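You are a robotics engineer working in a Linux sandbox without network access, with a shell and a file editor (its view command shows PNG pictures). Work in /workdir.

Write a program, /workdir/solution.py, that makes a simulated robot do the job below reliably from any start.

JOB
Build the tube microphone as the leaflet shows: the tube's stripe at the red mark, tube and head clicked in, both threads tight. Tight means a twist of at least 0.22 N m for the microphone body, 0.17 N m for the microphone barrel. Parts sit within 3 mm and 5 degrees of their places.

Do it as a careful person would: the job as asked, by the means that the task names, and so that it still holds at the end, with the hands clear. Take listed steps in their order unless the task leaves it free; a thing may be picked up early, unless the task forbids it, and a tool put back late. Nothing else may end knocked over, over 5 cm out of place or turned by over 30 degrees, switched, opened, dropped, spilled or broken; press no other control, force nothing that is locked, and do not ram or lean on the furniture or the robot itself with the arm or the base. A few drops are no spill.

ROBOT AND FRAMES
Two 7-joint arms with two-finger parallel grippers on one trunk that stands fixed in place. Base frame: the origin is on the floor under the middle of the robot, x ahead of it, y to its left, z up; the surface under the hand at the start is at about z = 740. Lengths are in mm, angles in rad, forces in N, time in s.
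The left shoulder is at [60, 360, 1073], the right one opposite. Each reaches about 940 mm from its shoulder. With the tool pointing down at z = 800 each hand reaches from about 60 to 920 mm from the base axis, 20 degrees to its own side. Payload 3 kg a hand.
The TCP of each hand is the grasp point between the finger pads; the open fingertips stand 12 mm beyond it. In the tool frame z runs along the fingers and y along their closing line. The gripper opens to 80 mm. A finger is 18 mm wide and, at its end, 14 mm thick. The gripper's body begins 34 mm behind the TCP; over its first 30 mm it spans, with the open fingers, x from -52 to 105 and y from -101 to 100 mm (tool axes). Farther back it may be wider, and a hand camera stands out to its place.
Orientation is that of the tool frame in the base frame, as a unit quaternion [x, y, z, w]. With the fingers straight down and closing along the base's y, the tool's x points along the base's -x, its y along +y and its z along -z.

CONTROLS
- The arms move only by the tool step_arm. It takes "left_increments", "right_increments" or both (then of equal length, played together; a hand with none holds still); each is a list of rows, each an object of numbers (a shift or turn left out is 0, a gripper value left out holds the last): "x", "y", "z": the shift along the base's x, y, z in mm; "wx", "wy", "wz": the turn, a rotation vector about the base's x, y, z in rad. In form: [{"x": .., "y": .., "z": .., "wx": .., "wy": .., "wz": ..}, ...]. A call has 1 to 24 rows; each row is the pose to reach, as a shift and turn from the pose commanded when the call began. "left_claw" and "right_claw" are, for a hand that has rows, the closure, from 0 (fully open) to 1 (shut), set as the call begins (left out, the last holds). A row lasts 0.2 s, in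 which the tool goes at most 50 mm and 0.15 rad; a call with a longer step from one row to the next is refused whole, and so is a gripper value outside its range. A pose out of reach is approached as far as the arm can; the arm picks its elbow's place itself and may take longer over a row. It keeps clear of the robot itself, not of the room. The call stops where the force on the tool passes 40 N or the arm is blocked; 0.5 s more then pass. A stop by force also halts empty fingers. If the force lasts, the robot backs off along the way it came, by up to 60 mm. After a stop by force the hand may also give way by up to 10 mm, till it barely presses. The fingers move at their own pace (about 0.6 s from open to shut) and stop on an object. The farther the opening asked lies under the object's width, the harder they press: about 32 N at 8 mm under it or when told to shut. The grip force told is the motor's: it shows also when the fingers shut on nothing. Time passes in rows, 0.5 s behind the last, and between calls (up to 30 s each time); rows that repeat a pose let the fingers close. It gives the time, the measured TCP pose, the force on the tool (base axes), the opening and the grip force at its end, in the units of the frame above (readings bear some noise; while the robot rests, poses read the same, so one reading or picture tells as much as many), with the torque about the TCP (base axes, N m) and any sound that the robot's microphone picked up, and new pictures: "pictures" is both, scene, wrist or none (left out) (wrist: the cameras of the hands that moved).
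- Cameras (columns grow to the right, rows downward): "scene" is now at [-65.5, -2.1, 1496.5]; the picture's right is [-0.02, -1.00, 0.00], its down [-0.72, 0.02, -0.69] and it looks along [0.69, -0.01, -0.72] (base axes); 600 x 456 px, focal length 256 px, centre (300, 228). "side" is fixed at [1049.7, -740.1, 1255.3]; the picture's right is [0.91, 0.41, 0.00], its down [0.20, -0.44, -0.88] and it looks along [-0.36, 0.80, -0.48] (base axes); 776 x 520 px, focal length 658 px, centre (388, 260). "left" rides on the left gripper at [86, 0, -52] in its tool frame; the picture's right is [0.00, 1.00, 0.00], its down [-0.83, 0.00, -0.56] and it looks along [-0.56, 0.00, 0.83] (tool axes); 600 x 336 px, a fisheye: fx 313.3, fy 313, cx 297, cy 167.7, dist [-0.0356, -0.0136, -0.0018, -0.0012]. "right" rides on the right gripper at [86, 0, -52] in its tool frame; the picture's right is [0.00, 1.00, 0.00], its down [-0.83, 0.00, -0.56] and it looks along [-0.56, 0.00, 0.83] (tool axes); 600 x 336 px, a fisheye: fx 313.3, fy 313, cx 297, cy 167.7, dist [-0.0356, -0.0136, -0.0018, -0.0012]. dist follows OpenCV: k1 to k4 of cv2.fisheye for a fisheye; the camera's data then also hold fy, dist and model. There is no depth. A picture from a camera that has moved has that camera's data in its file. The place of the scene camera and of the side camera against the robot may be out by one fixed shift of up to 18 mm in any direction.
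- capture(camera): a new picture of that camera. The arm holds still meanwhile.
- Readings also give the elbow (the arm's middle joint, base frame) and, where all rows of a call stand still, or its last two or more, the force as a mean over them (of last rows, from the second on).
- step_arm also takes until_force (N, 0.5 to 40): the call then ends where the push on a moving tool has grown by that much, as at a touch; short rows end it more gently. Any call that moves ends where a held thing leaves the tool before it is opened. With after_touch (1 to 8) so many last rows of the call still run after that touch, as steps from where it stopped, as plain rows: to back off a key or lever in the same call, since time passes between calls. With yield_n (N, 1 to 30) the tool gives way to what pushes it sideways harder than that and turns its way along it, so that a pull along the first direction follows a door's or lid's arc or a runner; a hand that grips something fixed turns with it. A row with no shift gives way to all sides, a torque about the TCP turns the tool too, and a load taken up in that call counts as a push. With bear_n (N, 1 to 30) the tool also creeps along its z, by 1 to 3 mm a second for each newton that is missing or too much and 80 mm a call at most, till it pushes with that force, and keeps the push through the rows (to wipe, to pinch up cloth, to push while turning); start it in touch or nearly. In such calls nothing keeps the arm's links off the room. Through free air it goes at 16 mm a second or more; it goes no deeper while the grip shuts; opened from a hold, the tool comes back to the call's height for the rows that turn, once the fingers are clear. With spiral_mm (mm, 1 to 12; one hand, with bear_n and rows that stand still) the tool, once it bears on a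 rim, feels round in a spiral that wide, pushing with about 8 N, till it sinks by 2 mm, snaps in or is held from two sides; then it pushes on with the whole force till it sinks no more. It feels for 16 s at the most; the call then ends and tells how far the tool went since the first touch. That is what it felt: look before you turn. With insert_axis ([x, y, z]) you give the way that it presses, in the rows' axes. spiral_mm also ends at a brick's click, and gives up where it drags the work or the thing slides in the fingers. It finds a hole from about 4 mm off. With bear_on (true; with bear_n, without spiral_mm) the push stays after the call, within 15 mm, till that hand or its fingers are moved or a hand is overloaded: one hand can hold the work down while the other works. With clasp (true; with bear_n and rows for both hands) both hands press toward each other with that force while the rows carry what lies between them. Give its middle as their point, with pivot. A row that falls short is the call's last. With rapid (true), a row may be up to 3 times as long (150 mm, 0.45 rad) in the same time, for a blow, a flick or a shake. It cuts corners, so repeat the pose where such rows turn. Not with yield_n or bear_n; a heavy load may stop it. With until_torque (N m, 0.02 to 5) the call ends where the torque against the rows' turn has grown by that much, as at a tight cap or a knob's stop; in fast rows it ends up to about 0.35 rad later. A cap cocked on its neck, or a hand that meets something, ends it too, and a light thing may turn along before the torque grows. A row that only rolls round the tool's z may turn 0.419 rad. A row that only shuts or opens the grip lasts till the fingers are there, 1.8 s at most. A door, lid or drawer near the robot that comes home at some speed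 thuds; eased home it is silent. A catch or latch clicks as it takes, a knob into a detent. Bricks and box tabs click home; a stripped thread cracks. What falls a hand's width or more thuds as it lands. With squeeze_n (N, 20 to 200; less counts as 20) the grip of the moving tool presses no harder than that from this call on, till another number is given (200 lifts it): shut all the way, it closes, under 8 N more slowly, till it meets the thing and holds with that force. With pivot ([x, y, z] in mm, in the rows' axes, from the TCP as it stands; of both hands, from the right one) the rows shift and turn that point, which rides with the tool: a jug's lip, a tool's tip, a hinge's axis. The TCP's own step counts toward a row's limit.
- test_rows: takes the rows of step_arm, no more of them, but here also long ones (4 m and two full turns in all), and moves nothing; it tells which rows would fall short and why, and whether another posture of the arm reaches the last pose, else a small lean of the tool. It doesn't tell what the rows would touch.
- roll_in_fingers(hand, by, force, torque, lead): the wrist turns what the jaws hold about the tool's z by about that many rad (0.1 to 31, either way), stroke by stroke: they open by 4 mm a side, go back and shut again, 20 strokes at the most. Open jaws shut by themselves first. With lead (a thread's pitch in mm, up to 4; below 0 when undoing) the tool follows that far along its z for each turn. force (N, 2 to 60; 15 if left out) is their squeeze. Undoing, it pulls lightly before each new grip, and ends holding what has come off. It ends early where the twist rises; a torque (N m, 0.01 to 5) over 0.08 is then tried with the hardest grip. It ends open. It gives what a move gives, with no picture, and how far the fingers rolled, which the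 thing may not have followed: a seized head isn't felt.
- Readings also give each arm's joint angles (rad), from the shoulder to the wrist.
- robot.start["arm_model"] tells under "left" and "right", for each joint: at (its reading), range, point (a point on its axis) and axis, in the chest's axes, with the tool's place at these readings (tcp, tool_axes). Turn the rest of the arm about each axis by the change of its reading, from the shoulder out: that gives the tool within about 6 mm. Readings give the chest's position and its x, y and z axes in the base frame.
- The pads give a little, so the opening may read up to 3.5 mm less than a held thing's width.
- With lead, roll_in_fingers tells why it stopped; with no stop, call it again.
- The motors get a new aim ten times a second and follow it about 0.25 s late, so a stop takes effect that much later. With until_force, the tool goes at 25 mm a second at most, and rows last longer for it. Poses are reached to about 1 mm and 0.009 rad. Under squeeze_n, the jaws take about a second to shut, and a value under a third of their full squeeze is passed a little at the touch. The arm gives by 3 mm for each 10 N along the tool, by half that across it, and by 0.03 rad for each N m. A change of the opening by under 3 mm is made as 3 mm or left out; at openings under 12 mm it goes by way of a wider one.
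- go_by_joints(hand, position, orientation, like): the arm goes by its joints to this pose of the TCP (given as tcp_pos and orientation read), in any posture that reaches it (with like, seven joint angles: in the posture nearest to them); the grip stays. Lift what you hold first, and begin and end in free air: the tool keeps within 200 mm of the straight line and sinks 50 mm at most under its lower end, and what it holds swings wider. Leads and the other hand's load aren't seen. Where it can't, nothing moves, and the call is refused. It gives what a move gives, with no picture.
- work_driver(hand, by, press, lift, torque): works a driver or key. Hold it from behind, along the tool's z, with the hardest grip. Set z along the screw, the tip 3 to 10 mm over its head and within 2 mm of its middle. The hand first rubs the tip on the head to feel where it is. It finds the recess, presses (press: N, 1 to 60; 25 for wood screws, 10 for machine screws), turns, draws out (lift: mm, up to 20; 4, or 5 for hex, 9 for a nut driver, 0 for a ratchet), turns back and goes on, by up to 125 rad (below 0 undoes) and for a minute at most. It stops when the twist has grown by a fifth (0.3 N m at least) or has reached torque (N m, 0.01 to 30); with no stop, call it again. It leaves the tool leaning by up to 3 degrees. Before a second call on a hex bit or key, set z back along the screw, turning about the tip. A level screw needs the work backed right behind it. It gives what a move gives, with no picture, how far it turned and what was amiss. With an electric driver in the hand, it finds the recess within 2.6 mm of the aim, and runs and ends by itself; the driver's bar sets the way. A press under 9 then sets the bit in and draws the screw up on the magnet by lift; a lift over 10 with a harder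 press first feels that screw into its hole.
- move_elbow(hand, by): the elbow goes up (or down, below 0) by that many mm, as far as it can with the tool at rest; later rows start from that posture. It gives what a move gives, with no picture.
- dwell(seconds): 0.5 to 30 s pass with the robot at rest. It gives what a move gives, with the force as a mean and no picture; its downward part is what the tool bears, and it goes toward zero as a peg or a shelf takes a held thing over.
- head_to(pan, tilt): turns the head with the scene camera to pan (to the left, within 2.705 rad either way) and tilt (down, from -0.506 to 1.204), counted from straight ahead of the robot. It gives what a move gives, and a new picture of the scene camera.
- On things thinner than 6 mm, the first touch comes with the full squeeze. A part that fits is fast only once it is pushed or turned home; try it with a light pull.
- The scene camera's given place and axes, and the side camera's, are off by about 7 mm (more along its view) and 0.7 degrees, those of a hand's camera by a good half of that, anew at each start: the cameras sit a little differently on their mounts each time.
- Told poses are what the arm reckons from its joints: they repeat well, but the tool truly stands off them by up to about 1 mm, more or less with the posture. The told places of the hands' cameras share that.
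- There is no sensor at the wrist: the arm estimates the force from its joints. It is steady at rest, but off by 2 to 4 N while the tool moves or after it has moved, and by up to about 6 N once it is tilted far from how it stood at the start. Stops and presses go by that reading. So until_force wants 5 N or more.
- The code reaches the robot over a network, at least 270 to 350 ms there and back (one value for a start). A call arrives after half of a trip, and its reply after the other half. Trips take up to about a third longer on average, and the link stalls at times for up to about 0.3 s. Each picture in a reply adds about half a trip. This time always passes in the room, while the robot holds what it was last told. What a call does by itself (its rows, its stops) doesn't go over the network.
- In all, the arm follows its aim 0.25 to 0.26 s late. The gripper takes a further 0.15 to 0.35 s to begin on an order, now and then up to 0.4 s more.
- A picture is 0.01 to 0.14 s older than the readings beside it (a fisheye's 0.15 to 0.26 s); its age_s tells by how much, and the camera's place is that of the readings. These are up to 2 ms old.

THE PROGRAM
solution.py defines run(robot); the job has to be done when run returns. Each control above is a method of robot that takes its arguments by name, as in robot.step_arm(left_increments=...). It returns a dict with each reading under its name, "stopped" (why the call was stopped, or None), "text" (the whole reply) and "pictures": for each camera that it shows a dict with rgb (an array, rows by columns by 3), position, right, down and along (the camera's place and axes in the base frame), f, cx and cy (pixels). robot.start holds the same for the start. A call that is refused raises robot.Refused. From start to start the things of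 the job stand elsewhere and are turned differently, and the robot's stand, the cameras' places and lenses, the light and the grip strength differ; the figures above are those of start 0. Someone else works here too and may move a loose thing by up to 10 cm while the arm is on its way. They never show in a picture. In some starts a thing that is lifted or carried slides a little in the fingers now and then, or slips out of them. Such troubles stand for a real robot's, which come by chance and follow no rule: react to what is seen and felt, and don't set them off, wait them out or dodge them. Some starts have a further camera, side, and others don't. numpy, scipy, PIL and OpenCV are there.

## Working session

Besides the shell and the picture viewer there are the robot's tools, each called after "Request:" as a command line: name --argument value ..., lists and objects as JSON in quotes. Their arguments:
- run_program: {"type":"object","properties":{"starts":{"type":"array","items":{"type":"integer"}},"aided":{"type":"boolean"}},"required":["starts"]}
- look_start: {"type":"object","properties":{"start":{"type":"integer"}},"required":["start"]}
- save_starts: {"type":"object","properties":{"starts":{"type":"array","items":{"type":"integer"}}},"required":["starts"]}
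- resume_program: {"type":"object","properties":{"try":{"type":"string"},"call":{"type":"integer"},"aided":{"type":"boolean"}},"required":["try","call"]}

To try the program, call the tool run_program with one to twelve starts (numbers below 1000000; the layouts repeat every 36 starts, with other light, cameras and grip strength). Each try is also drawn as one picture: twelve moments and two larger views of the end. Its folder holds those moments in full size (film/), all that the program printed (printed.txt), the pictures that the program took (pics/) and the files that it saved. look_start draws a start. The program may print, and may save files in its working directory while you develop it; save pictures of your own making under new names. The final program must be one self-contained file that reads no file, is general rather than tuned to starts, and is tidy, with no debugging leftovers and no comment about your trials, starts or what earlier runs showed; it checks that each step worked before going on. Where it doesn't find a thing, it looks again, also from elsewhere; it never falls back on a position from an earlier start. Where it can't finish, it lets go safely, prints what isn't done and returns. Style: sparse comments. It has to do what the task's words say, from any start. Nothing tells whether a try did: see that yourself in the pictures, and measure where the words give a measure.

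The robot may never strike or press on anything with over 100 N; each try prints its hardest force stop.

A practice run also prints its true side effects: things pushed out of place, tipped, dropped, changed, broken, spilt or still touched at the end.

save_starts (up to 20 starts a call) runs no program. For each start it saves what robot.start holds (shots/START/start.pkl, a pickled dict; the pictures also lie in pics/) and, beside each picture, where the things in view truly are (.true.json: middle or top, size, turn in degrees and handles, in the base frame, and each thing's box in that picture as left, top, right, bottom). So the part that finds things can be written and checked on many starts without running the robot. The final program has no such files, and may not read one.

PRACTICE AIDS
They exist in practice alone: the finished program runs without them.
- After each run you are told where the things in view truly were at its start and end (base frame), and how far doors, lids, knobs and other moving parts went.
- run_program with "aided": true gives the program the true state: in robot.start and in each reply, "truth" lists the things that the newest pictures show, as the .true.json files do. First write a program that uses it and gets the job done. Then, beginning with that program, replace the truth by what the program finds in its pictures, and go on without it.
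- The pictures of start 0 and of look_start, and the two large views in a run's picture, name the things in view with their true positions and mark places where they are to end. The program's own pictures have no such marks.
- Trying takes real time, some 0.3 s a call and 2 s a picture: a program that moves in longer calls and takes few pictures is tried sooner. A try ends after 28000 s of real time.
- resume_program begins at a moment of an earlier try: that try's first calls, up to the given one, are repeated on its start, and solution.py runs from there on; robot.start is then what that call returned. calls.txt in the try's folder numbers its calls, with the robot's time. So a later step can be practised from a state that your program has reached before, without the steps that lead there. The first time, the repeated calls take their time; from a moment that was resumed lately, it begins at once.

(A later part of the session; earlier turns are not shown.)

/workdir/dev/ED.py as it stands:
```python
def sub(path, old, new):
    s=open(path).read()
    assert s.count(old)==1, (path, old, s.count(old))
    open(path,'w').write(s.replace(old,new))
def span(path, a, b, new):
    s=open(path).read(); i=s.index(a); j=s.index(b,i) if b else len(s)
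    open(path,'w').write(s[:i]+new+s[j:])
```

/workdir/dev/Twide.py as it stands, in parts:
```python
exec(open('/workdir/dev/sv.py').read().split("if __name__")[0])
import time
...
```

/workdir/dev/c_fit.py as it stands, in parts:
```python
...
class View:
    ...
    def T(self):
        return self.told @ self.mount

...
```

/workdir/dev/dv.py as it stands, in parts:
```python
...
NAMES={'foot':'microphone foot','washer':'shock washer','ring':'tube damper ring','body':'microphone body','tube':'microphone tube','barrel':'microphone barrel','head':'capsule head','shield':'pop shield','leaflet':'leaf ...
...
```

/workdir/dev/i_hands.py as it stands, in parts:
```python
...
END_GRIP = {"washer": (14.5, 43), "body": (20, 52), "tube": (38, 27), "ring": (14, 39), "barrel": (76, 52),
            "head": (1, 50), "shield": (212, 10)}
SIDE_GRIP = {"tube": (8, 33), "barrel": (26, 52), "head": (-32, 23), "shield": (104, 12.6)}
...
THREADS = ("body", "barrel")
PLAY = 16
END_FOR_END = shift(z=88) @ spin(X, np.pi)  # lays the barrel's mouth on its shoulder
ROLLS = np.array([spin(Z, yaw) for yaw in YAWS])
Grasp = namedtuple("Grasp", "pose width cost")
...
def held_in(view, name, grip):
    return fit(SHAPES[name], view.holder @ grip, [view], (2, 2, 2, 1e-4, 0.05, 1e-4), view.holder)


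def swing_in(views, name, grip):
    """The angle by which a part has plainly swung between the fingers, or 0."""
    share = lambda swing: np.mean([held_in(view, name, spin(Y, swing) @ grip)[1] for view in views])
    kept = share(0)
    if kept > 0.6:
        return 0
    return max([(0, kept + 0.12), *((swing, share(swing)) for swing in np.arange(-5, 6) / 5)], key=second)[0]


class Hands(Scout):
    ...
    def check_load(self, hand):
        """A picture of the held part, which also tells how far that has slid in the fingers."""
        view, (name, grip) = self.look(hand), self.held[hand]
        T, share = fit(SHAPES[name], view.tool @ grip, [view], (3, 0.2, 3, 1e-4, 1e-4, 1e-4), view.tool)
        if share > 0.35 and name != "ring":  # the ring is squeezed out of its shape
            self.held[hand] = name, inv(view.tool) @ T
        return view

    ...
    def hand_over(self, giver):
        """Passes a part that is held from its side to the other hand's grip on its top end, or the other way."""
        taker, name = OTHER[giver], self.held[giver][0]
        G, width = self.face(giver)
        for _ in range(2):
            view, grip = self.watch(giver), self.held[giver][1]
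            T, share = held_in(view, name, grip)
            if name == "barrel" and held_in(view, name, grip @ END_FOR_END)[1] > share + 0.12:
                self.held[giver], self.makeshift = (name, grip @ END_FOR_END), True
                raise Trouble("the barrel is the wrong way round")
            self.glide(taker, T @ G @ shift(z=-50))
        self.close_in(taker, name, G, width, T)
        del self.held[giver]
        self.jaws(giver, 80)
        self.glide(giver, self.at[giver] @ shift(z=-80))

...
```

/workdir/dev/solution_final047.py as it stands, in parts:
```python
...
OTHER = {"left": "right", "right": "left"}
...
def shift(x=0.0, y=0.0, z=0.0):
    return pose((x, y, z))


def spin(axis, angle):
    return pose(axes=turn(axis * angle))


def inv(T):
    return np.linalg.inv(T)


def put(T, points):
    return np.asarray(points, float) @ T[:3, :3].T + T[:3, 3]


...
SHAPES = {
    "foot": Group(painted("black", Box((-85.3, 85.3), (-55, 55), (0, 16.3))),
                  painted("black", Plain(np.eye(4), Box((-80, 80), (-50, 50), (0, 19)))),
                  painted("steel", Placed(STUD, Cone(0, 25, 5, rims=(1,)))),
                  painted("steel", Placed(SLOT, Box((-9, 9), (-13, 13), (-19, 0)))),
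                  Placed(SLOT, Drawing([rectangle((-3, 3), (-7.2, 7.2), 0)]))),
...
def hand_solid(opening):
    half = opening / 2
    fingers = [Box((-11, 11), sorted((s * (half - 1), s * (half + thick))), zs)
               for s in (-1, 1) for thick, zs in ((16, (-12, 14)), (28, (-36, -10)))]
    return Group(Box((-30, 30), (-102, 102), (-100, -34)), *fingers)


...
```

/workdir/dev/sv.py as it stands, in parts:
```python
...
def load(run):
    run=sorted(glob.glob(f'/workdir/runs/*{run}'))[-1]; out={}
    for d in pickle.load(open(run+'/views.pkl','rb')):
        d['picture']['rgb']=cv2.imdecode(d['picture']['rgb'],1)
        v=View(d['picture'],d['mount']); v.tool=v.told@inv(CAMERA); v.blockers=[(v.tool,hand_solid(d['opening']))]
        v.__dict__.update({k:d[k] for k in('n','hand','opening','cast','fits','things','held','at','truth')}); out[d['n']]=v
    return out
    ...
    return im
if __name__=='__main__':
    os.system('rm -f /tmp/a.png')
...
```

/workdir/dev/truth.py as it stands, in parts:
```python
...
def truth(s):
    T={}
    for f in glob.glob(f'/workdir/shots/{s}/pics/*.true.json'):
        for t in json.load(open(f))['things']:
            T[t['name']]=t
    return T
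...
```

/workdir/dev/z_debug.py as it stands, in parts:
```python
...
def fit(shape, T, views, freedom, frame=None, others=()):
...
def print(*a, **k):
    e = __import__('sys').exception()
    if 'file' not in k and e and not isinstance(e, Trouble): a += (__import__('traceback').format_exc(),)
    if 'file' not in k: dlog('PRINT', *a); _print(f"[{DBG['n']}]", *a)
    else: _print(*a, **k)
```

```bash
cd /workdir/dev; cat c_fit.py d_parts.py; cat z_debug.py
```

```text
# ---------------------------------------------------------------- pictures

class View:
    """A picture with its camera. `mount` corrects the camera's told pose."""

    def __init__(self, picture, mount=np.eye(4)):
        self.picture, self.mount = picture, mount
        u, _, vt = np.linalg.svd(np.c_[picture["right"], picture["down"], picture["along"]])
        self.told = pose(picture["position"], u @ vt)
        self.size = picture["rgb"].shape[1::-1]
        self.logs = cv2.GaussianBlur(np.log(picture["rgb"].astype(np.float32) + 12), (0, 0), 0.7)
        self.blockers = []

    @property
    def T(self):
        return self.told @ self.mount

    @property
    def eye(self):
        return self.T[:3, 3]

    @cached_property
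    def edges(self):
        """Strength of the edges across eight directions."""
        du, dv = (cv2.Sobel(cv2.GaussianBlur(self.logs, (0, 0), 0.7), -1, *order) / 8 for order in ((1, 0), (0, 1)))
        across = [contrast(du * np.float32(np.cos(a)) + dv * np.float32(np.sin(a))) for a in np.arange(8) * np.pi / 8]
        return np.array([cv2.GaussianBlur(np.sqrt(np.clip(c, 0.01, 0.12)), (0, 0), 0.9) for c in across])

    def pixels(self, c):
        p = self.picture
        r = np.hypot(c[..., 0], c[..., 1]) + 1e-9
        a = np.minimum(np.arctan2(r, c[..., 2]), 1.4)
        k = p.get("dist", ())
        scale = (np.tan(a) if p.get("model") != "fisheye" else
                 a * (1 + a ** 2 * np.polyval(k[::-1], a ** 2))) / r
        return np.stack([p["f"] * scale * c[..., 0] + p["cx"],
                         p.get("fy", p["f"]) * scale * c[..., 1] + p["cy"]], -1)

    def project(self, points):
        return self.pixels(put(inv(self.T), points))

    def within(self, uv, margin=3):
        centre = np.array(self.size) / 2
        return (abs(uv - centre) < centre - margin).all(-1) & (np.linalg.norm(uv - centre, axis=-1) < 310 - margin)


def sample(image, uv):
    shape = uv.shape[:-1]
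    flat = uv.reshape(-1, 2).astype(np.float32)
    grid = np.resize(flat, (len(flat) // 1024 + 1, 1024, 2))
    values = cv2.remap(image, grid, None, cv2.INTER_LINEAR)
    return values.reshape(grid.size // 2, -1)[:len(flat)].reshape(shape + image.shape[2:])


def contrast(change):
    """Strength of a step in log colour, with hue weighted over brightness."""
    grey = change.mean(-1, keepdims=True)
    return np.sqrt(grey[..., 0] ** 2 + 3 * ((change - grey) ** 2).sum(-1))


def visible_outline(view, shape, T, others=()):
    """Points of the shape's outline in its own frame, and their normals in the picture."""
    step = max(1.2, 3.5 * gap(view.T, T) / view.picture["f"])
    points, tangents = shape.outline(put(inv(T), view.eye), step)
    world = put(T, points)
    uv = view.project(world)
    along = view.project(put(T, points + 0.1 * tangents)) - uv
    keep = view.within(uv, 6)
    keep[keep] = seen(world[keep], view.eye, [(T, shape), *others, *view.blockers])
    return points[keep], unit(along[keep] + 1e-12) @ [[0, 1], [-1, 0]]


def nearest_edges(view, uv, normals, reach):
    """Pixels of the best edge along each normal, with weights."""
    offsets = np.arange(-reach - 1, reach + 1.01, 0.5)
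    across = uv[:, None] + normals[:, None] * offsets[:, None]
    sideways = (normals @ [[0, -1], [1, 0]])[:, None]
    profile = sum(sample(view.logs, across + k * sideways) for k in (-1.5, 0, 1.5)) / 3
    strength = contrast(profile[:, 2:] - profile[:, :-2])
    left, mid, right = strength[:, :-2], strength[:, 1:-1], strength[:, 2:]
    offsets = offsets[2:-2]
    merit = np.sqrt(mid) * (mid >= left) * (mid > right) * np.exp(-(offsets / reach) ** 2)
    pick = np.arange(len(uv)), merit.argmax(1)
    bend = np.minimum(left[pick] + right[pick] - 2 * mid[pick], -1e-6)
    offset = offsets[pick[1]] + np.clip((left[pick] - right[pick]) / bend / 4, -0.25, 0.25)
    weight = np.clip((mid[pick] - 0.02) / 0.06, 0, 1) * (merit[pick] > 0)
    return uv + normals * offset[:, None], weight


def nudge(d):
    return pose(d[:3], turn(d[3:]))


def edge_terms(view, shape, T, frame, reach, others):
    """Edge misfits, their weights, and their slopes by a nudge of the thing (in `frame`) and of the camera."""
    points, normals = visible_outline(view, shape, T, others)
    if len(points) == 0:
        return np.zeros(0), np.zeros(0), np.zeros((0, 6)), np.zeros((0, 6))
    world = put(T, points)
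    c = put(inv(view.T), world)
    uv = view.pixels(c)
    found, weight = nearest_edges(view, uv, normals, reach)
    misfit = ((found - uv) * normals).sum(1)
    slope = np.stack([((view.pixels(c + 0.01 * e) - uv) * normals).sum(1) / 0.01 for e in (X, Y, Z)], 1)
    local = slope @ view.T[:3, :3].T @ frame[:3, :3]
    weight = weight / (1 + (misfit / (0.3 * reach)) ** 2) ** 2
    return misfit, weight, np.c_[local, np.cross(put(inv(frame), world), local)], -np.c_[slope, np.cross(c, slope)]


def lock_on(shape, T, views, spread, frame, others):
    """Of many nudges, drawn ever nearer to the best so far, the one that lays the outline most on edges."""
    outlines = []
    for view in views:
        points, normals = visible_outline(view, shape, T, others)
        uv = view.project(put(T, points))
        slopes = np.stack([view.project(put(frame @ nudge(0.01 * step) @ inv(frame) @ T, points)) - uv
                           for step in np.diag(spread)]) / 0.01
        outlines.append((view, uv, slopes, np.round(bearing(normals.T) * 8 / np.pi).astype(int) % 8))
    count = max(sum(len(uv) for _, uv, *_ in outlines), 1)
    random, best = np.random.default_rng(0), np.zeros((1, 6))
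    for scale, keep in ((0.9, 30), (0.3, 12), (0.15, 5), (0.07, 2), (0.03, 1)):
        nudges = np.vstack([best, random.choice(best, 700) + random.normal(0, scale, (700, 6))])
        scores = -0.001 * (nudges ** 2).sum(1)
        for view, uv, slopes, directions in outlines:
            u, v = np.clip(uv + np.tensordot(nudges, slopes, 1) + 0.5, 0, np.subtract(view.size, 1)).astype(int).T
            scores += view.edges[directions[:, None], v, u].sum(0) / count
        best = nudges[np.argsort(-scores)[:keep]]
    return best[0]


def fit(shape, T, views, freedom, frame=None, others=()):
    """Fits a pose to the edges. `freedom` gives the spread of three shifts and three turns in `frame`.

    Returns the pose and the share of the outline that lies on edges.
    """
    spread, frame = np.array(freedom, float), shift(*T[:3, 3]) if frame is None else frame
    local, total = inv(frame) @ T, lock_on(shape, T, views, spread, frame, others)
    frame = frame @ nudge(total * spread)
    for reach in (4, 3, 2, 2):
        misfit, weight, slopes, _ = join(edge_terms(v, shape, frame @ local, frame, reach, others) for v in views)
        if len(misfit) < 12:
            return T, 0.0
        J = slopes * spread
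        trust = weight / (0.7 * reach) ** 2
        d = np.linalg.solve(J.T * trust @ J + np.eye(6), J.T @ (trust * misfit) - total)
        total, frame = total + d, frame @ nudge(d * spread)
    return frame @ local, np.mean((abs(misfit) < 1) * (weight > 0.1))


def calibrate(sightings, reaches=(8, 8, 6, 4, 3, 2, 2, 2)):
    """Fits one camera's mount together with things given as [shape, pose, freedom, views]."""
    views = [v for *_, group in sightings for v in group]
    spread = np.concatenate([[4, 4, 4, 0.008, 0.008, 0.008]] + [s[2] for s in sightings])
    total = np.zeros(len(spread))
    for reach in reaches:
        H, g = np.eye(len(spread)), -total
        for k, (shape, T, _, group) in enumerate(sightings):
            misfit, weight, own, camera = join(edge_terms(v, shape, T, shift(*T[:3, 3]), reach, ()) for v in group)
            J = np.zeros((len(misfit), len(spread)))
            J[:, :6], J[:, 6 * k + 6:6 * k + 12] = camera, own
            J *= spread
            trust = weight / (0.7 * reach) ** 2
            H, g = H + J.T * trust @ J, g + J.T @ (trust * misfit)
        d = np.linalg.solve(H, g)
        total = total + d
        steps = (d * spread).reshape(-1, 6)
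        mount = views[0].mount @ nudge(steps[0])
        for view in views:
            view.mount = mount
        for sighting, step in zip(sightings, steps[1:]):
            frame = shift(*sighting[1][:3, 3])
            sighting[1] = frame @ nudge(step) @ inv(frame) @ sighting[1]
    return mount



# ---------------------------------------------------------------- the parts
# Each has z along its axis as built.

STUD, SLOT = shift(-30.2, 0, 19), shift(52.5, 0, 38)
BOARD = shift(y=-96) @ spin(X, -np.pi / 6)
MARK_TOP = 48.5
PIN_HOLES = [(8.75 * np.cos(a), 8.75 * np.sin(a), 48, 1.5) for a in (np.arange(8) + 0.5) * np.pi / 4]
SHAPES = {
    "foot": Group(painted("black", Box((-85.3, 85.3), (-55, 55), (0, 16.3))),
                  painted("black", Plain(np.eye(4), Box((-80, 80), (-50, 50), (0, 19)))),
                  painted("steel", Placed(STUD, Cone(0, 25, 5, rims=(1,)))),
                  painted("steel", Placed(SLOT, Box((-9, 9), (-13, 13), (-19, 0)))),
                  Placed(SLOT, Drawing([rectangle((-3, 3), (-7.2, 7.2), 0)]))),
    "washer": Group(painted("black", Cone(0, 14, 21.5)), Drawing(circles=[(0, 0, 14, 5.5)])),
    "body": Group(painted("white", Plain(np.eye(4), Cone(0, 6, 25))), Cone(0, 26.6, 26.3),
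                  painted("brass", Cone(26.6, 32.3, 22.4, rims=(0,))), painted("white", Cone(32.3, 48, 19.8)),
                  Drawing([rectangle((11.4, 20), (-1.4, 1.4), MARK_TOP)], [*PIN_HOLES, (0, 0, 0, 5)])),
    "tube": Group(Cone(-14, 0, 3.6, rims=(0,)), painted("brown", Cone(0, 16, 16.4)),
                  Cone(16, 44, 13.4, rims=(), clear=True), painted("steel", Plain(np.eye(4), Cone(16, 46, 10))),
                  Plain(np.eye(4), Ball(44, 14)), Dome(46, 10.9)),
    "ring": Group(painted("red", Cone(0, 12, 19.5, bore=13.5))),
    "barrel": Group(Cone(0, 4, 26.2, bore=22.5, rims=(0,)), painted("white", Cone(4, 82, 26.2)),
                    Cone(82, 86, 26.2, rims=(1,)), painted("white", Cone(86, 94.5, 26.2, 23.5, rims=())),
                    Cone(94.5, 99, 23.5, 13, rims=()), Cone(99, 104, 12.1), Drawing(circles=[(0, 0, 104, 6.3)])),
    "head": Group(painted("steel", Ball(0, 24.6)), Cone(-5.2, 5.2, 25), painted("steel", Cone(-36.4, -21, 11.6)),
                  painted("brass", Cone(-46.4, -36.4, 5.9, rims=(0,)))),
    "shield": Group(painted("black", Placed(shift(z=180) @ spin(Y, np.pi / 2),
                                            Group(Cone(-4.9, 4.9, 40, bore=35), Cone(-1, 1, 35, rims=())))),
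                    painted("black", Box((-6.3, 6.3), (-6.3, 6.3), (85, 123))), Cone(19.5, 140, 3.6, rims=()),
                    Box((-9, 9), (-11.2, 11.2), (18, 19.5)), Plain(np.eye(4), Box((-2, 2), (-6, 6), (0, 18)))),
    "rack": Group(painted("wood", Box((-85, 85), (-25, 25), (0, 20))), Box((-106, 106), (-11, 11), (0, 2)),
                  Drawing(circles=[(0, 0, 20, 6)])),
    "leaflet": Group(painted("white", Placed(BOARD, Box((-210, 210), (0, 4), (0, 304)))),
                     Plain(shift(y=97) @ spin(X, 0.155), Box((-210, 210), (-8, 0), (0, 266)))),
}
FITTINGS, STEM = Group(*SHAPES["foot"].solids[2:]), Group(*SHAPES["shield"].solids[1:])
EXTENT = {"foot": 105, "washer": 26, "body": 56, "tube": 62, "ring": 24, "barrel": 110, "head": 52, "shield": 225,
          "rack": 108, "leaflet": 340}
ROUND = ("washer", "body", "tube", "ring", "barrel", "head")
MIDDLE = {"tube": 8, "barrel": 44, "body": 24, "shield": 180}
# Rise, roll and tilt where a part lies unevenly.
WOBBLE = {"head": (0.7, 1e-4, 0.25), "body": (1, 1e-4, 0.05), "shield": (3, 0.1, 0.04)}
SLACK = {"leaflet": 10, "shield": 12}


def lying(height, degrees):
    return shift(z=height) @ spin(Y, np.radians(degrees))


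UPRIGHT = np.eye(4)
ENDS = np.array([UPRIGHT, spin(Z, np.pi)])
# The ways a thing can rest on the table, the usual one first.
RESTS = {"leaflet": [UPRIGHT], "rack": [UPRIGHT], "foot": [UPRIGHT], "tube": [lying(18, 96)],
         "washer": [UPRIGHT, lying(21.5, 90)], "ring": [UPRIGHT, lying(19.5, 90)], "barrel": [lying(26, 90), UPRIGHT],
         "body": [UPRIGHT, lying(26, 90), lying(33.2, 110), lying(48, 180)],
         "head": [lying(25, tilt) for tilt in (90, 66, 125, 160)], "shield": [lying(6, 91) @ shift(z=-180)]}


def bulk(name):
    """Small balls that line a part."""
    span = np.arange(-220, 221, 10)
    points = np.stack(np.meshgrid(span, span, span + 5), -1).reshape(-1, 3)
    points = points[abs(SHAPES[name].distance(points) + 3) < 5]
    return np.c_[points, np.full(len(points), 5)]


BULK = {name: bulk(name) for name in (*ROUND, "foot", "shield")}


# ================================================================ DEBUG (dev only)
import pickle, time, re, copy
np.set_printoptions(precision=2, suppress=True, linewidth=200)
DBG = dict(n=0, views=[], log=None, truth={}, t0=time.time())
def dlog(*a):
    if DBG['log'] is None: DBG['log'] = open('log.txt', 'w')
    print(f"[{DBG['n']}]", *a, file=DBG['log'], flush=True)
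_call = Rig.call
def _dcall(self, control, **k):
    try: r = _call(self, control, **k)
    except Refusal as e:
        dlog('REFUSED', e, k.get('hand'), np.array(k.get('like', 0)), 'from', self.joints(k.get('hand', 'left'))); DBG['refused'] = DBG.get('refused', 0) + 1; raise
    DBG['n'] += 1
    hand = k.get('hand') or k.get('camera') or ('left' if 'left_increments' in k else 'right')
    opts = {a: (round(b, 2) if isinstance(b, float) else b) for a, b in k.items() if not a.endswith('increments') and a not in ('position', 'like', 'orientation', 'hand', 'camera') and (a, b) != ('squeeze_n', 200)}
    rows = k.get(hand + '_increments')
    way = np.array([rows[-1].get(c, 0) for c in ('x', 'y', 'z', 'wx', 'wy', 'wz')]) if rows else ''
    extra = [l for l in r['text'].split('\n') if not re.match(r'(left_|right_|time_s|chest|head pan)', l)] if control != 'capture' else []
    g = self.reading
    if not DBG.get('quiet') or r['stopped']: dlog(f"t{g['time_s']:.0f}", control, hand, way, opts, '->', np.array(g[hand + '_tcp_pos']), 'F', np.array(g[hand + '_ft_force']), 'M', np.array(g[hand + '_moment']), 'w', g[hand + '_grip_width'], g[hand + '_finger_force'], re.sub(r"\w+ joints allow[^]]*]|the commanded pose.*|stops so far: \d+, the hardest at \d+ N", '', ' '.join(extra)))
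    for t in r.get('truth', ()):
        DBG['truth'][t['name']] = t
    return r
Rig.call = _dcall
_look = Rig.look
def _dlook(self, hand):
    v = _look(self, hand)
    v.n, v.fits = DBG['n'], []
    DBG['views'].append(dict(n=v.n, hand=hand, picture=v.picture, mount=v.mount, opening=v.opening, cast=v.cast, fits=v.fits,
                             things=dict(self.things), held=dict(self.held), at=dict(self.at), truth=dict(DBG['truth'])))
    return v
Rig.look = _dlook
_fit = fit
def fit(shape, T, views, freedom, frame=None, others=()):
    R, share = _fit(shape, T, views, freedom, frame, others)
    axes = np.eye(3) if frame is None else frame[:3, :3]
    if len(views) == 1 and hasattr(views[0], 'fits'):
        name = next((n for n, s in SHAPES.items() if s is shape), 'group')
        v = views[0]
        v.fits.append((name, R, share, v.project(put(R, visible_outline(v, shape, R, others)[0])), __import__('sys')._getframe(1).f_code.co_name))
        if v.fits[-1][-1] != 'settle' and __import__('sys')._getframe(3).f_code.co_name != '<lambda>' and (v.fits[-1][-1] != '<lambda>' or freedom[4] + freedom[5] < 0.05):
            dlog('   fit', name, v.fits[-1][-1], f'{share:.2f}', 'at', R[:3, 3], 'moved', (R[:3, 3] - T[:3, 3]) @ axes, np.degrees(rotvec(R[:3, :3] @ T[:3, :3].T) @ axes))
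    return R, share
def _wrap(cls, name, show=lambda self, r, a: ''):
    f = getattr(cls, name)
    def g(self, *a, **k):
        r = f(self, *a, **k)
        dlog('  ', name, *[x for x in a if isinstance(x, str)], show(self, r, a))
        return r
    setattr(cls, name, g)
_P = lambda T: f"{T[:3, 3]} hd {np.degrees(bearing(T[:, 2 if T[2, 2] < .99 else 0])):.0f} tilt {np.degrees(np.arccos(np.clip(T[2, 2], -1, 1))):.0f}"
_wrap(Search, 'best', lambda s, r, a: f'{s.name} q {r[1]:.2f} {_P(r[0])}')
_wrap(Scout, 'spot', lambda s, r, a: f'{r} {_P(s.things[a[0]])}')
_wrap(Hands, 'choose', lambda s, r, a: r and f'{r.hand} w{r.grasp.width} cost {r.grasp.cost:.2f}')
_stripe = stripe_in
def stripe_in(p, f):
    r = _stripe(p, f); dlog('   stripe', np.degrees(r[0]).round(1), round(r[1], 2), [(round(np.degrees(a)), round(float(b), 2)) for a, b in (peak(x.filled(0)) for x in p)]); return r
_swing = swing_in
def swing_in(views, name, *a):
    r = _swing(views, name, *a); r and dlog('   swing_in', name, r); return r
def TR(name):
    t = DBG['truth'].get({'foot':'microphone foot','washer':'shock washer','ring':'tube damper ring','body':'microphone body','tube':'microphone tube','barrel':'microphone barrel','head':'capsule head','shield':'pop shield'}[name])
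    return t and f"TRUE {name} {t['centre']} yaw {t['yaw']} tilt {t['tilt']} z {t['foot_top_z']}"
def checkpoint(job, tag):
    dlog('CHECKPOINT', tag)
    pickle.dump({k: v for k, v in job.__dict__.items() if k not in ('robot', 'reading', 'fences')} | dict(n=DBG['n'], fence_ends=[b.ends for b in job.fences], reading={k: v for k, v in job.reading.items() if k != 'pictures'}, arms=None, model={k: job.reading.get(k) for k in ('arm_model', 'chest position')}), open(f'cp_{DBG["n"]}_{tag}.pkl', 'wb'))
def restore(robot, cls, blob):
    import base64
    st = pickle.loads(base64.b64decode(blob))
    robot.start.update({k: v for k, v in st['model'].items() if k not in robot.start})
    cls.camera_ahead = lambda s, h: 0
    job = cls(robot); DBG['n'] = st.pop('n')
    job.fences = [Box(*e) for e in st.pop('fence_ends')]
    for k in ('arms', 'model', 'reading'): st.pop(k)
    job.__dict__.update(st)
    return job
def dump():
    for d in DBG['views']:
        d['picture'] = dict(d['picture'])
        d['picture']['rgb'] = cv2.imencode('.png', d['picture']['rgb'])[1]
    pickle.dump(DBG['views'], open('views.pkl', 'wb'))
    print('calls', DBG['n'], 'real', round(time.time() - DBG['t0']))

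_wrap(Builder, 'height', lambda s, r, a: f'{s.held[a[0]][0]} {r:.1f}')
_wrap(Builder, 'stands_at', lambda s, r, a: f'{r:.1f} {TR(a[0])}')
_wrap(Planner, 'foot_course', lambda s, r, a: f'{_P(s.things["foot"])} -> ' + str([([d is drag for d in DRAGS].index(True), len(way) - 1, _P(way[-1])) for drag, way in r]))
_wrap(Hands, 'push_clear'); _wrap(Hands, 'put_down'); _wrap(Hands, 'hand_over')
_tw = Builder.twist
def _twist(self, hand):
    DBG['quiet'] = True; r = _tw(self, hand); DBG['quiet'] = False; DBG.setdefault('tw', []).append(r); return r
Builder.twist = _twist
_wrap(Builder, 'tighten', lambda s, r, a: f"{r} {DBG.pop('tw')}")
_persist = Builder.persist
def _dpersist(self, name, *a):
    checkpoint(self, name); r = _persist(self, name, *a); dlog('DONE', name, r, TR(name)); return r
_wrap(Scout, 'sight_work', lambda s, r, a: f"{_P(s.things['foot'])} {TR('foot')}")
_wrap(Hands, 'check_load', lambda s, r, a: f"{s.held[a[0]][0]} at {inv(s.held[a[0]][1])[:3, 3]} z {s.held[a[0]][1][:3, 2]} {TR(s.held[a[0]][0])}")
_wrap(Builder, 'pluck_ring', lambda s, r, a: r)
Builder.persist = _dpersist
_print = print
def print(*a, **k):
    e = __import__('sys').exception()
    if 'file' not in k and e and not isinstance(e, Trouble): a += (__import__('traceback').format_exc(),)
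    if 'file' not in k: dlog('PRINT', *a); _print(f"[{DBG['n']}]", *a)
    else: _print(*a, **k)
```

```bash
cd /workdir/dev; cat > Twide2.py <<'E'
exec(open('/workdir/dev/sv.py').read().split("if __name__")[0])
import time,collections
MID={'head':-11,'tube':22,'barrel':52,'washer':7,'body':24,'shield':110,'ring':6}
R=pickle.load(open('/tmp/w1.pkl','rb'))+pickle.load(open('/tmp/w2.pkl','rb'))
todo=collections.defaultdict(list)
for r in R:
    if r['name'] in('head','barrel','body') and r['s']<0.55: todo[r['run']].append(r)
k=int(sys.argv[1])
for run in sorted(todo)[k::2]:
    V=load(run)
    for r in todo[run]:
        v=V[r['n']]
        hand,free=(v.hand,(3,0.2,3,1e-4,1e-4,1e-4)) if r['kind']=='own' else (OTHER[v.hand],(2,2,2,1e-4,0.05,1e-4))
        name,grip=v.held[hand]; t=v.truth.get(NAMES[name]); holder=v.at[hand]
        if r['kind']=='other':
            width=(END_GRIP if grip[2,2]<-0.7 else SIDE_GRIP)[name][1]
            v.blockers.append((holder,hand_solid(width-1.5)))
        err=lambda T:(round(float(np.linalg.norm(put(T,MID[name]*Z)-t['centre'])),1),round(float(np.degrees(np.arccos(T[2,2]))-t['tilt'])))
        t0=time.time()
        around=lambda g,span:max((fit(SHAPES[name],holder@shift(x,0,z)@spin(Y,a)@g,[v],(3,free[1],3,1e-4,0.08,1e-4),holder) for x in(-span,0,span) for z in(-span,0,span) for a in(-0.16,0,0.16)),key=second)
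        a=around(grip,7); out=[a]
        if a[1]<0.65:
            b=max(a,around(grip,15),key=second); out.append(b)
            c=max(b,around(inv(holder)@b[0],5),key=second); out.append(c)
        print(run,r['n'],name,r['kind'],int(r['end']),round(r['s'],2),r['e'],'->',[(round(float(s),2),err(T)) for T,s in out],round(time.time()-t0,1),flush=True)
E
(python3 Twide2.py 0 > /tmp/x0.txt 2>&1 &  python3 Twide2.py 1 > /tmp/x1.txt 2>&1; wait); sort /tmp/x0.txt /tmp/x1.txt
```

```text
040_start217 264 barrel other 0 0.53 (0.6, 0) -> [(0.56, (1.1, 0)), (0.56, (1.1, 0)), (0.56, (1.1, 0))] 13.4
040_start220 586 head own 0 0.41 (1.5, 8) -> [(0.79, (1.0, 0))] 2.2
040_start220 633 head own 0 0.48 (2.2, -4) -> [(0.72, (3.0, 0))] 1.3
040_start225 329 barrel own 0 0.43 (5.3, -4) -> [(0.88, (1.0, 2))] 4.1
040_start231 503 head own 0 0.5 (3.4, 0) -> [(0.68, (4.1, 6))] 2.6
040_start242 245 barrel own 0 0.38 (1.1, -1) -> [(0.57, (3.0, -5)), (0.57, (3.0, -5)), (0.57, (3.0, -5))] 7.0
041_start254 313 barrel own 0 0.54 (4.9, -4) -> [(0.95, (1.6, 1))] 4.1
041_start258 203 barrel own 0 0.49 (3.8, -3) -> [(0.73, (1.3, 0))] 4.2
041_start258 270 head own 0 0.52 (3.1, -3) -> [(0.75, (2.8, 0))] 1.5
041_start259 348 head other 0 0.3 (83.4, -82) -> [(0.38, (94.2, -91)), (0.43, (97.3, -73)), (0.46, (98.1, -70))] 10.3
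041_start259 350 head other 0 0.37 (91.0, -88) -> [(0.44, (92.0, -86)), (0.44, (92.0, -86)), (0.47, (92.1, -86))] 11.5
041_start260 211 barrel own 0 0.38 (4.1, -4) -> [(0.7, (2.1, 0))] 3.9
041_start260 282 head own 0 0.49 (2.0, -4) -> [(0.75, (3.1, -2))] 0.9
041_start260 287 head other 0 0.34 (2.0, -4) -> [(0.66, (2.4, 2))] 2.4
041_start260 296 head own 1 0.5 (1.4, -1) -> [(0.64, (1.6, 0)), (0.64, (1.6, 0)), (0.65, (1.6, 0))] 9.0
041_start265 268 head own 0 0.47 (3.5, -3) -> [(0.73, (3.9, 0))] 1.3
043_start232 275 barrel own 0 0.42 (15.3, -90) -> [(0.43, (14.7, -89)), (0.43, (14.7, -89)), (0.45, (13.9, -87))] 14.1
043_start232 280 barrel other 0 0.3 (14.1, -92) -> [(0.58, (18.3, -90)), (0.59, (19.0, -90)), (0.59, (18.2, -90))] 14.2
043_start232 289 barrel other 1 0.49 (16.9, -90) -> [(0.52, (16.6, -90)), (0.52, (16.6, -90)), (0.53, (16.5, -90))] 19.6
043_start240 560 head own 0 0.53 (2.2, 0) -> [(0.77, (4.3, -3))] 1.4
043_start279 266 barrel other 1 0.55 (2.1, 0) -> [(0.6, (3.0, 0)), (0.6, (3.0, 0)), (0.62, (3.5, 0))] 21.0
044_start285 441 body own 0 0.33 (3.6, 0) -> [(0.45, (3.7, -10)), (0.45, (3.7, -10)), (0.46, (3.3, -10))] 7.2
046_start288 317 head own 0 0.55 (2.4, 0) -> [(0.7, (4.1, 5))] 2.3
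046_start289 260 barrel own 0 0.39 (5.3, -4) -> [(0.83, (0.6, 2))] 4.2
046_start289 264 barrel other 0 0.52 (1.2, 0) -> [(0.7, (4.2, 1))] 4.6
046_start290 280 head own 0 0.41 (3.0, -4) -> [(0.75, (1.7, 0))] 1.2
046_start293 264 barrel own 1 0.52 (1.6, 0) -> [(0.56, (1.8, 0)), (0.56, (1.8, 0)), (0.56, (1.9, 0))] 11.7
046_start299 358 head own 0 0.51 (2.6, -5) -> [(0.69, (1.6, 2))] 1.3
046_start299 365 head other 0 0.43 (3.3, -4) -> [(0.77, (3.8, 0))] 3.2
046_start299 376 head other 1 0.53 (0.3, 0) -> [(0.62, (1.2, 0)), (0.62, (1.2, 0)), (0.62, (1.2, 0))] 11.3
055_start313 378 head other 0 0.39 (2.1, -2) -> [(0.81, (2.3, 0))] 3.4
055_start314 238 barrel own 0 0.48 (1.1, 0) -> [(0.66, (2.4, -5))] 2.5
055_start317 314 barrel other 0 0.53 (0.3, 1) -> [(0.55, (3.2, 0)), (0.55, (3.2, 0)), (0.56, (1.4, 1))] 13.5
055_start320 369 head own 0 0.41 (1.3, 1) -> [(0.59, (1.1, -1)), (0.59, (1.1, -1)), (0.66, (1.1, -1))] 9.8
057_start303 198 body own 1 0.42 (7.9, 0) -> [(0.83, (1.5, 0))] 3.5
057_start303 428 head own 0 0.5 (2.6, 0) -> [(0.69, (3.0, 2))] 1.7
057_start322 295 head own 0 0.5 (1.4, 1) -> [(0.61, (2.3, -1)), (0.61, (2.3, -1)), (0.68, (2.4, -1))] 3.6
057_start324 251 barrel other 0 0.54 (0.8, 0) -> [(0.65, (2.3, 0))] 4.5
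057_start325 264 barrel other 0 0.54 (2.3, 0) -> [(0.67, (3.5, 0))] 5.5
057_start328 403 head own 0 0.54 (3.8, -4) -> [(0.71, (3.5, 0))] 1.3
057_start328 409 head other 0 0.52 (6.4, -4) -> [(0.87, (0.4, 0))] 3.9
057_start328 418 head own 1 0.45 (1.4, -1) -> [(0.79, (2.8, 1))] 3.0
058_start334 222 barrel own 0 0.53 (3.9, -2) -> [(0.79, (0.9, 2))] 4.5
058_start336 299 head own 0 0.39 (2.2, -4) -> [(0.81, (1.5, -1))] 1.9
058_start336 304 head other 0 0.46 (6.1, -9) -> [(0.63, (1.9, -2)), (0.63, (1.9, -2)), (0.63, (1.9, -2))] 9.5
058_start336 313 head own 1 0.44 (8.1, -10) -> [(0.7, (2.8, -1))] 3.0
058_start336 315 head other 1 0.34 (6.4, -1) -> [(0.57, (3.0, 0)), (0.59, (2.6, 0)), (0.59, (2.6, 0))] 10.1
058_start336 324 head own 1 0.41 (11.5, -5) -> [(0.74, (2.8, 0))] 3.3
058_start336 326 head own 1 0.44 (13.3, -5) -> [(0.75, (2.1, 1))] 3.3
058_start336 328 head own 1 0.45 (13.2, -5) -> [(0.69, (2.9, 1))] 3.0
058_start336 340 head own 1 0.3 (21.4, 4) -> [(0.47, (4.8, -2)), (0.64, (3.7, 1)), (0.64, (3.7, 1))] 10.1
058_start336 345 head other 1 0.29 (18.5, -1) -> [(0.64, (1.2, -1)), (0.72, (1.0, -1)), (0.75, (0.3, -1))] 9.1
058_start336 352 head own 1 0.31 (24.3, -5) -> [(0.44, (7.8, 3)), (0.64, (2.7, -1)), (0.66, (2.8, -1))] 8.2
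058_start336 354 head own 1 0.32 (23.9, -5) -> [(0.45, (7.0, 3)), (0.64, (3.2, -1)), (0.66, (3.3, -1))] 8.9
058_start336 356 head own 1 0.28 (21.1, -5) -> [(0.43, (15.6, 13)), (0.64, (2.6, -1)), (0.66, (2.7, -1))] 8.8
058_start336 366 head own 1 0.29 (22.1, 5) -> [(0.47, (25.0, 9)), (0.6, (3.1, 0)), (0.6, (3.0, 0))] 7.6
058_start336 371 head other 1 0.28 (19.3, 7) -> [(0.48, (5.2, 1)), (0.63, (1.3, -2)), (0.68, (1.5, -4))] 5.3
058_start336 373 head other 1 0.39 (20.2, 5) -> [(0.48, (5.4, 0)), (0.64, (1.6, -2)), (0.67, (1.9, -3))] 5.7
058_start336 408 head own 1 0.26 (22.9, 6) -> [(0.41, (25.9, 9)), (0.51, (3.1, 0)), (0.52, (3.2, 0))] 4.4
058_start336 412 head other 1 0.33 (19.9, 8) -> [(0.43, (5.6, 0)), (0.59, (2.2, -2)), (0.61, (3.0, -6))] 5.3
058_start336 414 head other 1 0.35 (20.3, 7) -> [(0.49, (5.3, 1)), (0.63, (2.3, -2)), (0.64, (1.8, -2))] 5.6
058_start336 428 head own 1 0.25 (21.9, 5) -> [(0.4, (28.7, 5)), (0.49, (2.6, 0)), (0.52, (3.0, 1))] 4.1
058_start336 432 head other 1 0.39 (19.5, 6) -> [(0.44, (5.3, -1)), (0.56, (1.9, 0)), (0.59, (2.6, -5))] 5.1
058_start336 434 head other 1 0.33 (19.2, 7) -> [(0.51, (6.3, 0)), (0.6, (2.0, -3)), (0.64, (2.5, -3))] 5.7
058_start336 446 head own 1 0.27 (23.1, 6) -> [(0.41, (25.5, 12)), (0.52, (3.3, 0)), (0.52, (3.3, 0))] 4.2
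058_start336 449 head other 1 0.33 (19.8, 7) -> [(0.52, (4.3, 0)), (0.59, (1.4, 0)), (0.6, (0.7, -1))] 5.3
058_start336 451 head other 1 0.36 (18.1, 6) -> [(0.46, (3.8, 2)), (0.51, (1.9, -2)), (0.55, (1.7, -2))] 6.0
058_start336 463 head own 1 0.32 (24.1, 6) -> [(0.37, (27.0, 3)), (0.5, (2.6, 0)), (0.51, (3.0, 0))] 4.6
058_start336 467 head other 1 0.34 (21.5, 7) -> [(0.47, (6.1, -2)), (0.56, (1.2, -1)), (0.61, (0.7, -2))] 5.4
058_start336 469 head other 1 0.35 (21.0, 5) -> [(0.42, (5.0, 0)), (0.51, (1.6, -3)), (0.52, (1.0, -3))] 5.8
058_start336 480 head own 1 0.28 (24.6, 6) -> [(0.39, (29.1, 9)), (0.45, (2.8, 0)), (0.46, (2.8, 0))] 4.4
058_start336 483 head other 1 0.33 (19.6, 7) -> [(0.43, (19.5, 29)), (0.5, (1.7, -2)), (0.6, (2.2, -5))] 5.5
058_start336 485 head other 1 0.32 (20.3, 6) -> [(0.4, (5.9, 3)), (0.53, (2.0, -2)), (0.53, (2.0, -2))] 5.8
058_start336 497 head own 1 0.33 (23.2, 5) -> [(0.41, (23.4, 16)), (0.49, (2.9, -1)), (0.5, (2.8, -3))] 4.5
058_start336 501 head other 1 0.31 (19.6, 6) -> [(0.43, (16.6, 2)), (0.52, (2.2, -4)), (0.59, (1.7, -7))] 5.4
058_start336 503 head other 1 0.38 (19.8, 5) -> [(0.46, (6.0, -1)), (0.56, (2.0, -3)), (0.57, (2.5, -3))] 5.8
058_start337 219 barrel own 1 0.54 (2.1, 0) -> [(0.59, (1.1, -1)), (0.59, (1.1, -1)), (0.64, (1.2, -1))] 11.3
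058_start342 275 barrel own 0 0.47 (5.5, -4) -> [(0.94, (1.7, 1))] 1.7
058_start343 245 barrel own 0 0.44 (2.0, -1) -> [(0.58, (6.1, -11)), (0.58, (6.1, -11)), (0.58, (6.1, -11))] 7.4
058_start343 348 head other 0 0.55 (1.6, 0) -> [(0.72, (1.7, 0))] 3.5
```

```bash
cd /workdir/dev; mkdir -p old7; cp [a-z]_*.py old7/; python3 - <<'E'
from ED import *
sub('i_hands.py','''def swing_in(views, name, grip):''','''def seek_held(view, name, holder, grip, freedom):
    """Fits a held part. The head's ball slides and rolls readily, so a poor fit of it is sought further off."""
    near = fit(SHAPES[name], holder @ grip, [view], freedom, holder)
    if name != "head" or near[1] > 0.55:
        return near
    slides = range(-14, 15, 7)
    far = max((fit(SHAPES[name], holder @ shift(x, 0, z) @ spin(Y, swing) @ grip, [view], (3, freedom[1], 3, 1e-4, 0.08, 1e-4), holder)
               for x in slides for z in slides for swing in (-0.16, 0, 0.16)), key=second)
    return far if far[1] > near[1] + 0.15 else near


def swing_in(views, name, grip):''')
sub('i_hands.py','''    return fit(SHAPES[name], view.holder @ grip, [view], (2, 2, 2, 1e-4, 0.05, 1e-4), view.holder)''','''    return fit(SHAPES[name], view.holder @ grip, [view], HELD, view.holder)''')
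sub('i_hands.py','''PLAY = 16
''','''PLAY = 16
HELD = (2, 2, 2, 1e-4, 0.05, 1e-4)  # a part's freedom in the fingers, as the other hand's camera sees it
''')
sub('i_hands.py','''        T, share = fit(SHAPES[name], view.tool @ grip, [view], (3, 0.2, 3, 1e-4, 1e-4, 1e-4), view.tool)''','''        T, share = seek_held(view, name, view.tool, grip, (3, 0.2, 3, 1e-4, 1e-4, 1e-4))''')
sub('i_hands.py','''            T, share = held_in(view, name, grip)
''','''            T, share = seek_held(view, name, view.holder, grip, HELD)
''')
E
grep -n "held_in\|check_load\|def fit\|seek" mock.py z_debug.py; cat main.py; cat build.sh
```

```text
mock.py:30:    def check_load(self,hand): return self.look(hand)
mock.py:92:def held_in(view,name,grip): return view@grip,1
z_debug.py:36:def fit(shape, T, views, freedom, frame=None, others=()):
z_debug.py:99:_wrap(Hands, 'check_load', lambda s, r, a: f"{s.held[a[0]][0]} at {inv(s.held[a[0]][1])[:3, 3]} z {s.held[a[0]][1][:3, 2]} {TR(s.held[a[0]][0])}")
_run = run
def run(robot):
    try: _run(robot)
    finally: dump()
#!/bin/bash
# usage: build.sh main.py   (with debug layer);  build.sh  (final)
cd /workdir
if [ -n "$1" ]; then cat dev/[a-y]_*.py dev/z_debug.py "$@" > solution.py; else cat dev/[a-y]_*.py > solution.py; fi
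python3 -m py_compile solution.py
```

```bash
cd /workdir/dev; sed -n 1,120p mock.py; cat all.sh
```

```text
"""mock.py starts... : runs the whole flow kinematically with perfect sight"""
exec(open('/workdir/dev/off.py').read().split("if __name__")[0]); exec(open('/workdir/dev/top.py').read())
import traceback
class Mock(Builder):
    def call(self,control,**k):
        self.ncalls+=1; g=self.reading; stopped=None
        hand=k.get('hand') or ('left' if 'left_increments' in k else 'right'); arm=self.arms[hand]; q=self.joints(hand)
        if control=='go_by_joints': q=np.array(k['like'])
        elif control=='step_arm':
            T=arm.tool(q)
            for r in k[hand+'_increments']:
                G=pose(T[:3,3]+[r['x'],r['y'],r['z']],turn([r['wx'],r['wy'],r['wz']])@T[:3,:3])
                Q,ok=arm.solve(G,q,20)
                if not ok[0] or arm.ease(Q)[0]<-0.01 : self.notes.append(f'short {sys._getframe(2).f_code.co_name}/{sys._getframe(3).f_code.co_name}'); break
                q=Q[0]
            if hand+'_claw' in k:
                want=80*(1-k[hand+'_claw']); fr=sys._getframe(3)
                g[hand+'_grip_width']=fr.f_locals['width']-1.5 if fr.f_code.co_name=='close_in' else want; g[hand+'_finger_force']=30*(fr.f_code.co_name=='close_in')
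            if 'until_force' in k and k['until_force']>20: self.snapped=True
        elif control=='roll_in_fingers': stopped='twist'
        T=arm.tool(q); g[hand+'_joint angles']=q; g[hand+'_tcp_pos']=T[:3,3]; g[hand+'_orientation']=Rotation.from_matrix(T[:3,:3]).as_quat()
        return dict(stopped=stopped,text='')
    def look(self,hand):
        class V: tool=self.at[hand]
        return V
    def sight(self,hand,name):
        T=self.things[name]
        if name=='foot': self.things[name]=shift(*T[:2,3],TABLE)@spin(Z,bearing(T[:,0]))
        return True
    def check_load(self,hand): return self.look(hand)
    def sight_work(self,*a,**k):
        if k.get('doubt') and NOISE:
            stud=k['pivot'][0,3]<0; P=shift(*k['pivot'][:2,3])
            self.things['foot']=self.things['foot']@P@shift(*RNG.normal(0,(2.5,1.5)))@spin(Z,RNG.normal(0,.1 if stud else .015))@inv(P)
    def watch(self,h): return self.at[h]
    def survey(self):
        for hand in HANDS:
            self.call('go_by_joints',hand=hand,like=self.joints(hand)); self.at[hand]=self.told(hand)
            self.glide(hand, moved(self.at[hand], max(1110 - self.at[hand][2, 3], 0) * Z))
        self.overview(STATIONS[0]); self.study_tube()
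    def overview(self,st):
        self.casts=dict.fromkeys(HANDS,0); return super().overview(st)
    def spot(self,*a): return True
    def find(self,names): pass
    def tighten(self,hand,w): return True
    def inspect(self,hand):
        if gap(*self.at.values())>200: self.face(hand)
        name,grip=self.held[hand]; now=self.joints(hand)[6]
        near,far=sorted(self.roll_range(hand),key=lambda e:abs(e-now))
        if abs(far-near)<5: self.notes.append(f'roll {name} {abs(far-near):.1f}')
        for roll in np.linspace(near,far,9) if name=='tube' else [np.clip(far,now-np.pi/2,now+np.pi/2)]: self.swing(hand,np.r_[self.joints(hand)[:6],roll])
        if name=='tube': self.held[hand]=name,grip@spin(Z,RNG.uniform(0,6.3))
    def find_mark(self,v): pass
    def push_clear(self,n): T=self.things[n]; super().push_clear(n); self.notes.append(f'nudge {n} {(self.things[n]-T)[:2,3].round()}')
    def hand_over(self,h): self.notes+=['pass shield']*(self.held[h][0]=='shield'); super().hand_over(h)
    def stands_at(self,name,view):
        if sys._getframe(1).f_code.co_name=='on_seat': return np.inf
        self.things[name]=self.seat(name); return 0
    def put_down(self,hand,users=None):
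        n=self.held[hand][0]; self.notes.append('fetch '+n); super().put_down(hand,users)
    def drag_foot(self,drag,n): r=super().drag_foot(drag,n); self.notes.append('Bt- Bt+ Bs- Bs+ St- St+ Ss-'.split()[[d is drag for d in DRAGS].index(True)]+f'{n}'+'?'*(not r)); return r
    def foot_course(self):
        t=time.time(); d=self.detours(self.things['foot']); r=super().foot_course(); self.notes.append(f'd{d:.1f}({time.time()-t:.0f}s)'); return r
    def persist(self,name,action,n):
        if os.environ.get('FOOT') and name!='foot': return True
        k={'body':2,'shield':0,'barrel':1}.get(name)
        if os.environ.get('DROP') and k is not None:
            was=self.things.pop(name)[:2,3]
            while True:
                T=shift(*(was+RNG.normal(0,70,2)),TABLE)@spin(Z,RNG.uniform(0,6.3))@RESTS[name][k]
                if self.room(put(T,BULK[name][:,:3])).min()>10: break
            self.things[name]=T; self.notes.append(f'[{name} {T[:2,3].round()} {np.degrees(bearing(T[:,2])):.0f}]')
        self.caution=1
        try: action(); self.notes+=['daring '+name]*(self.caution<1 and name!='foot')
        except Trouble as e:
            self.notes.append(f'!!{name}: {e}'); cv2.imwrite(f'/tmp/top{self.s:02d}{name}.png',top(self,(),0.4,f'{self.s} {name}'))
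            pickle.dump({k:v for k,v in self.__dict__.items() if k not in('robot','arms')},open(f'/tmp/fail{self.s}{name}.pkl','wb'))
            self.held={}
            if name!='foot': self.things[name]=self.seat(name); self.built.append(name)
        return True
def mock(s):
    w=world(s); j=Mock(w.robot); j.things=w.things; j.ncalls=0; j.notes=[]; j.s=s
    for n,p in MISSING.get(s,{}).items(): j.things[n]=p
    if NOISE:
        for n in j.things: j.things[n]=moved(j.things[n],(*RNG.normal(0,1.5,2),0))
    if os.environ.get('MOVE'):
        for n in RNG.choice(['foot',*[n for n in LOOSE if n in j.things]],int(os.environ['MOVE']),replace=False):
            for _ in range(500):
                a=RNG.uniform(0,6.3); d=RNG.uniform(50,100); T=moved(j.things[n],(d*np.cos(a),d*np.sin(a),0)); P=put(T,BULK[n][:,:3])
                if j.room(P,n).min()>15 and P[:,0].max()<960 and P[:,0].min()>380: j.things[n]=T; j.notes.append(f'[{n} {T[:2,3].round()}]'); break
    return j
def held_in(view,name,grip): return view@grip,1
NOISE=int(os.environ.get('SEED',0))>0
MISSING={}
RNG=np.random.default_rng([int(os.environ.get('SEED',0)),int(sys.argv[1]) if len(sys.argv)>1 else 0])
if __name__=='__main__':
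  for s in map(int,sys.argv[1:]):
    t0=time.time(); j=mock(s); j.notes+=['no '+n for n in SEATS if n not in j.things]
    try: j.build(); j.withdraw()
    except Exception: j.notes.append(traceback.format_exc(-3))
    print(f'{s:2d}',round(time.time()-t0),j.ncalls,' | '.join(j.notes),flush=True)
#!/bin/bash
# all.sh script [starts...]
f=$1; shift; L=("$@"); [ ${#L[@]} = 0 ] && L=($(seq 0 35))
printf '%s\n' "${L[@]}" | OMP_NUM_THREADS=1 OPENBLAS_NUM_THREADS=1 xargs -P2 -n2 python3 $f | sort -n -s
```

```bash
cd /workdir/dev; sed -i 's/^def held_in(view,name,grip): return view@grip,1/def held_in(view,name,grip): return view.holder@grip,1\ndef seek_held(view,name,holder,grip,f): return holder@grip,1/; s/    def watch(self,h): return self.at\[h\]/    def watch(self,h):\n        class V: holder=self.at[h]\n        return V/' mock.py; ./all.sh mock.py 12 3; ./build.sh dev/main.py; wc -l ../solution.py
```

```text
 3 28 299 d23.0(4s) | Bs+5 | Bt-2 | d2.0(10s) | Bt-2 | Bs+12 | d0.0(2s)
12 17 269 d1.0(3s) | fetch head
2148 ../solution.py
```

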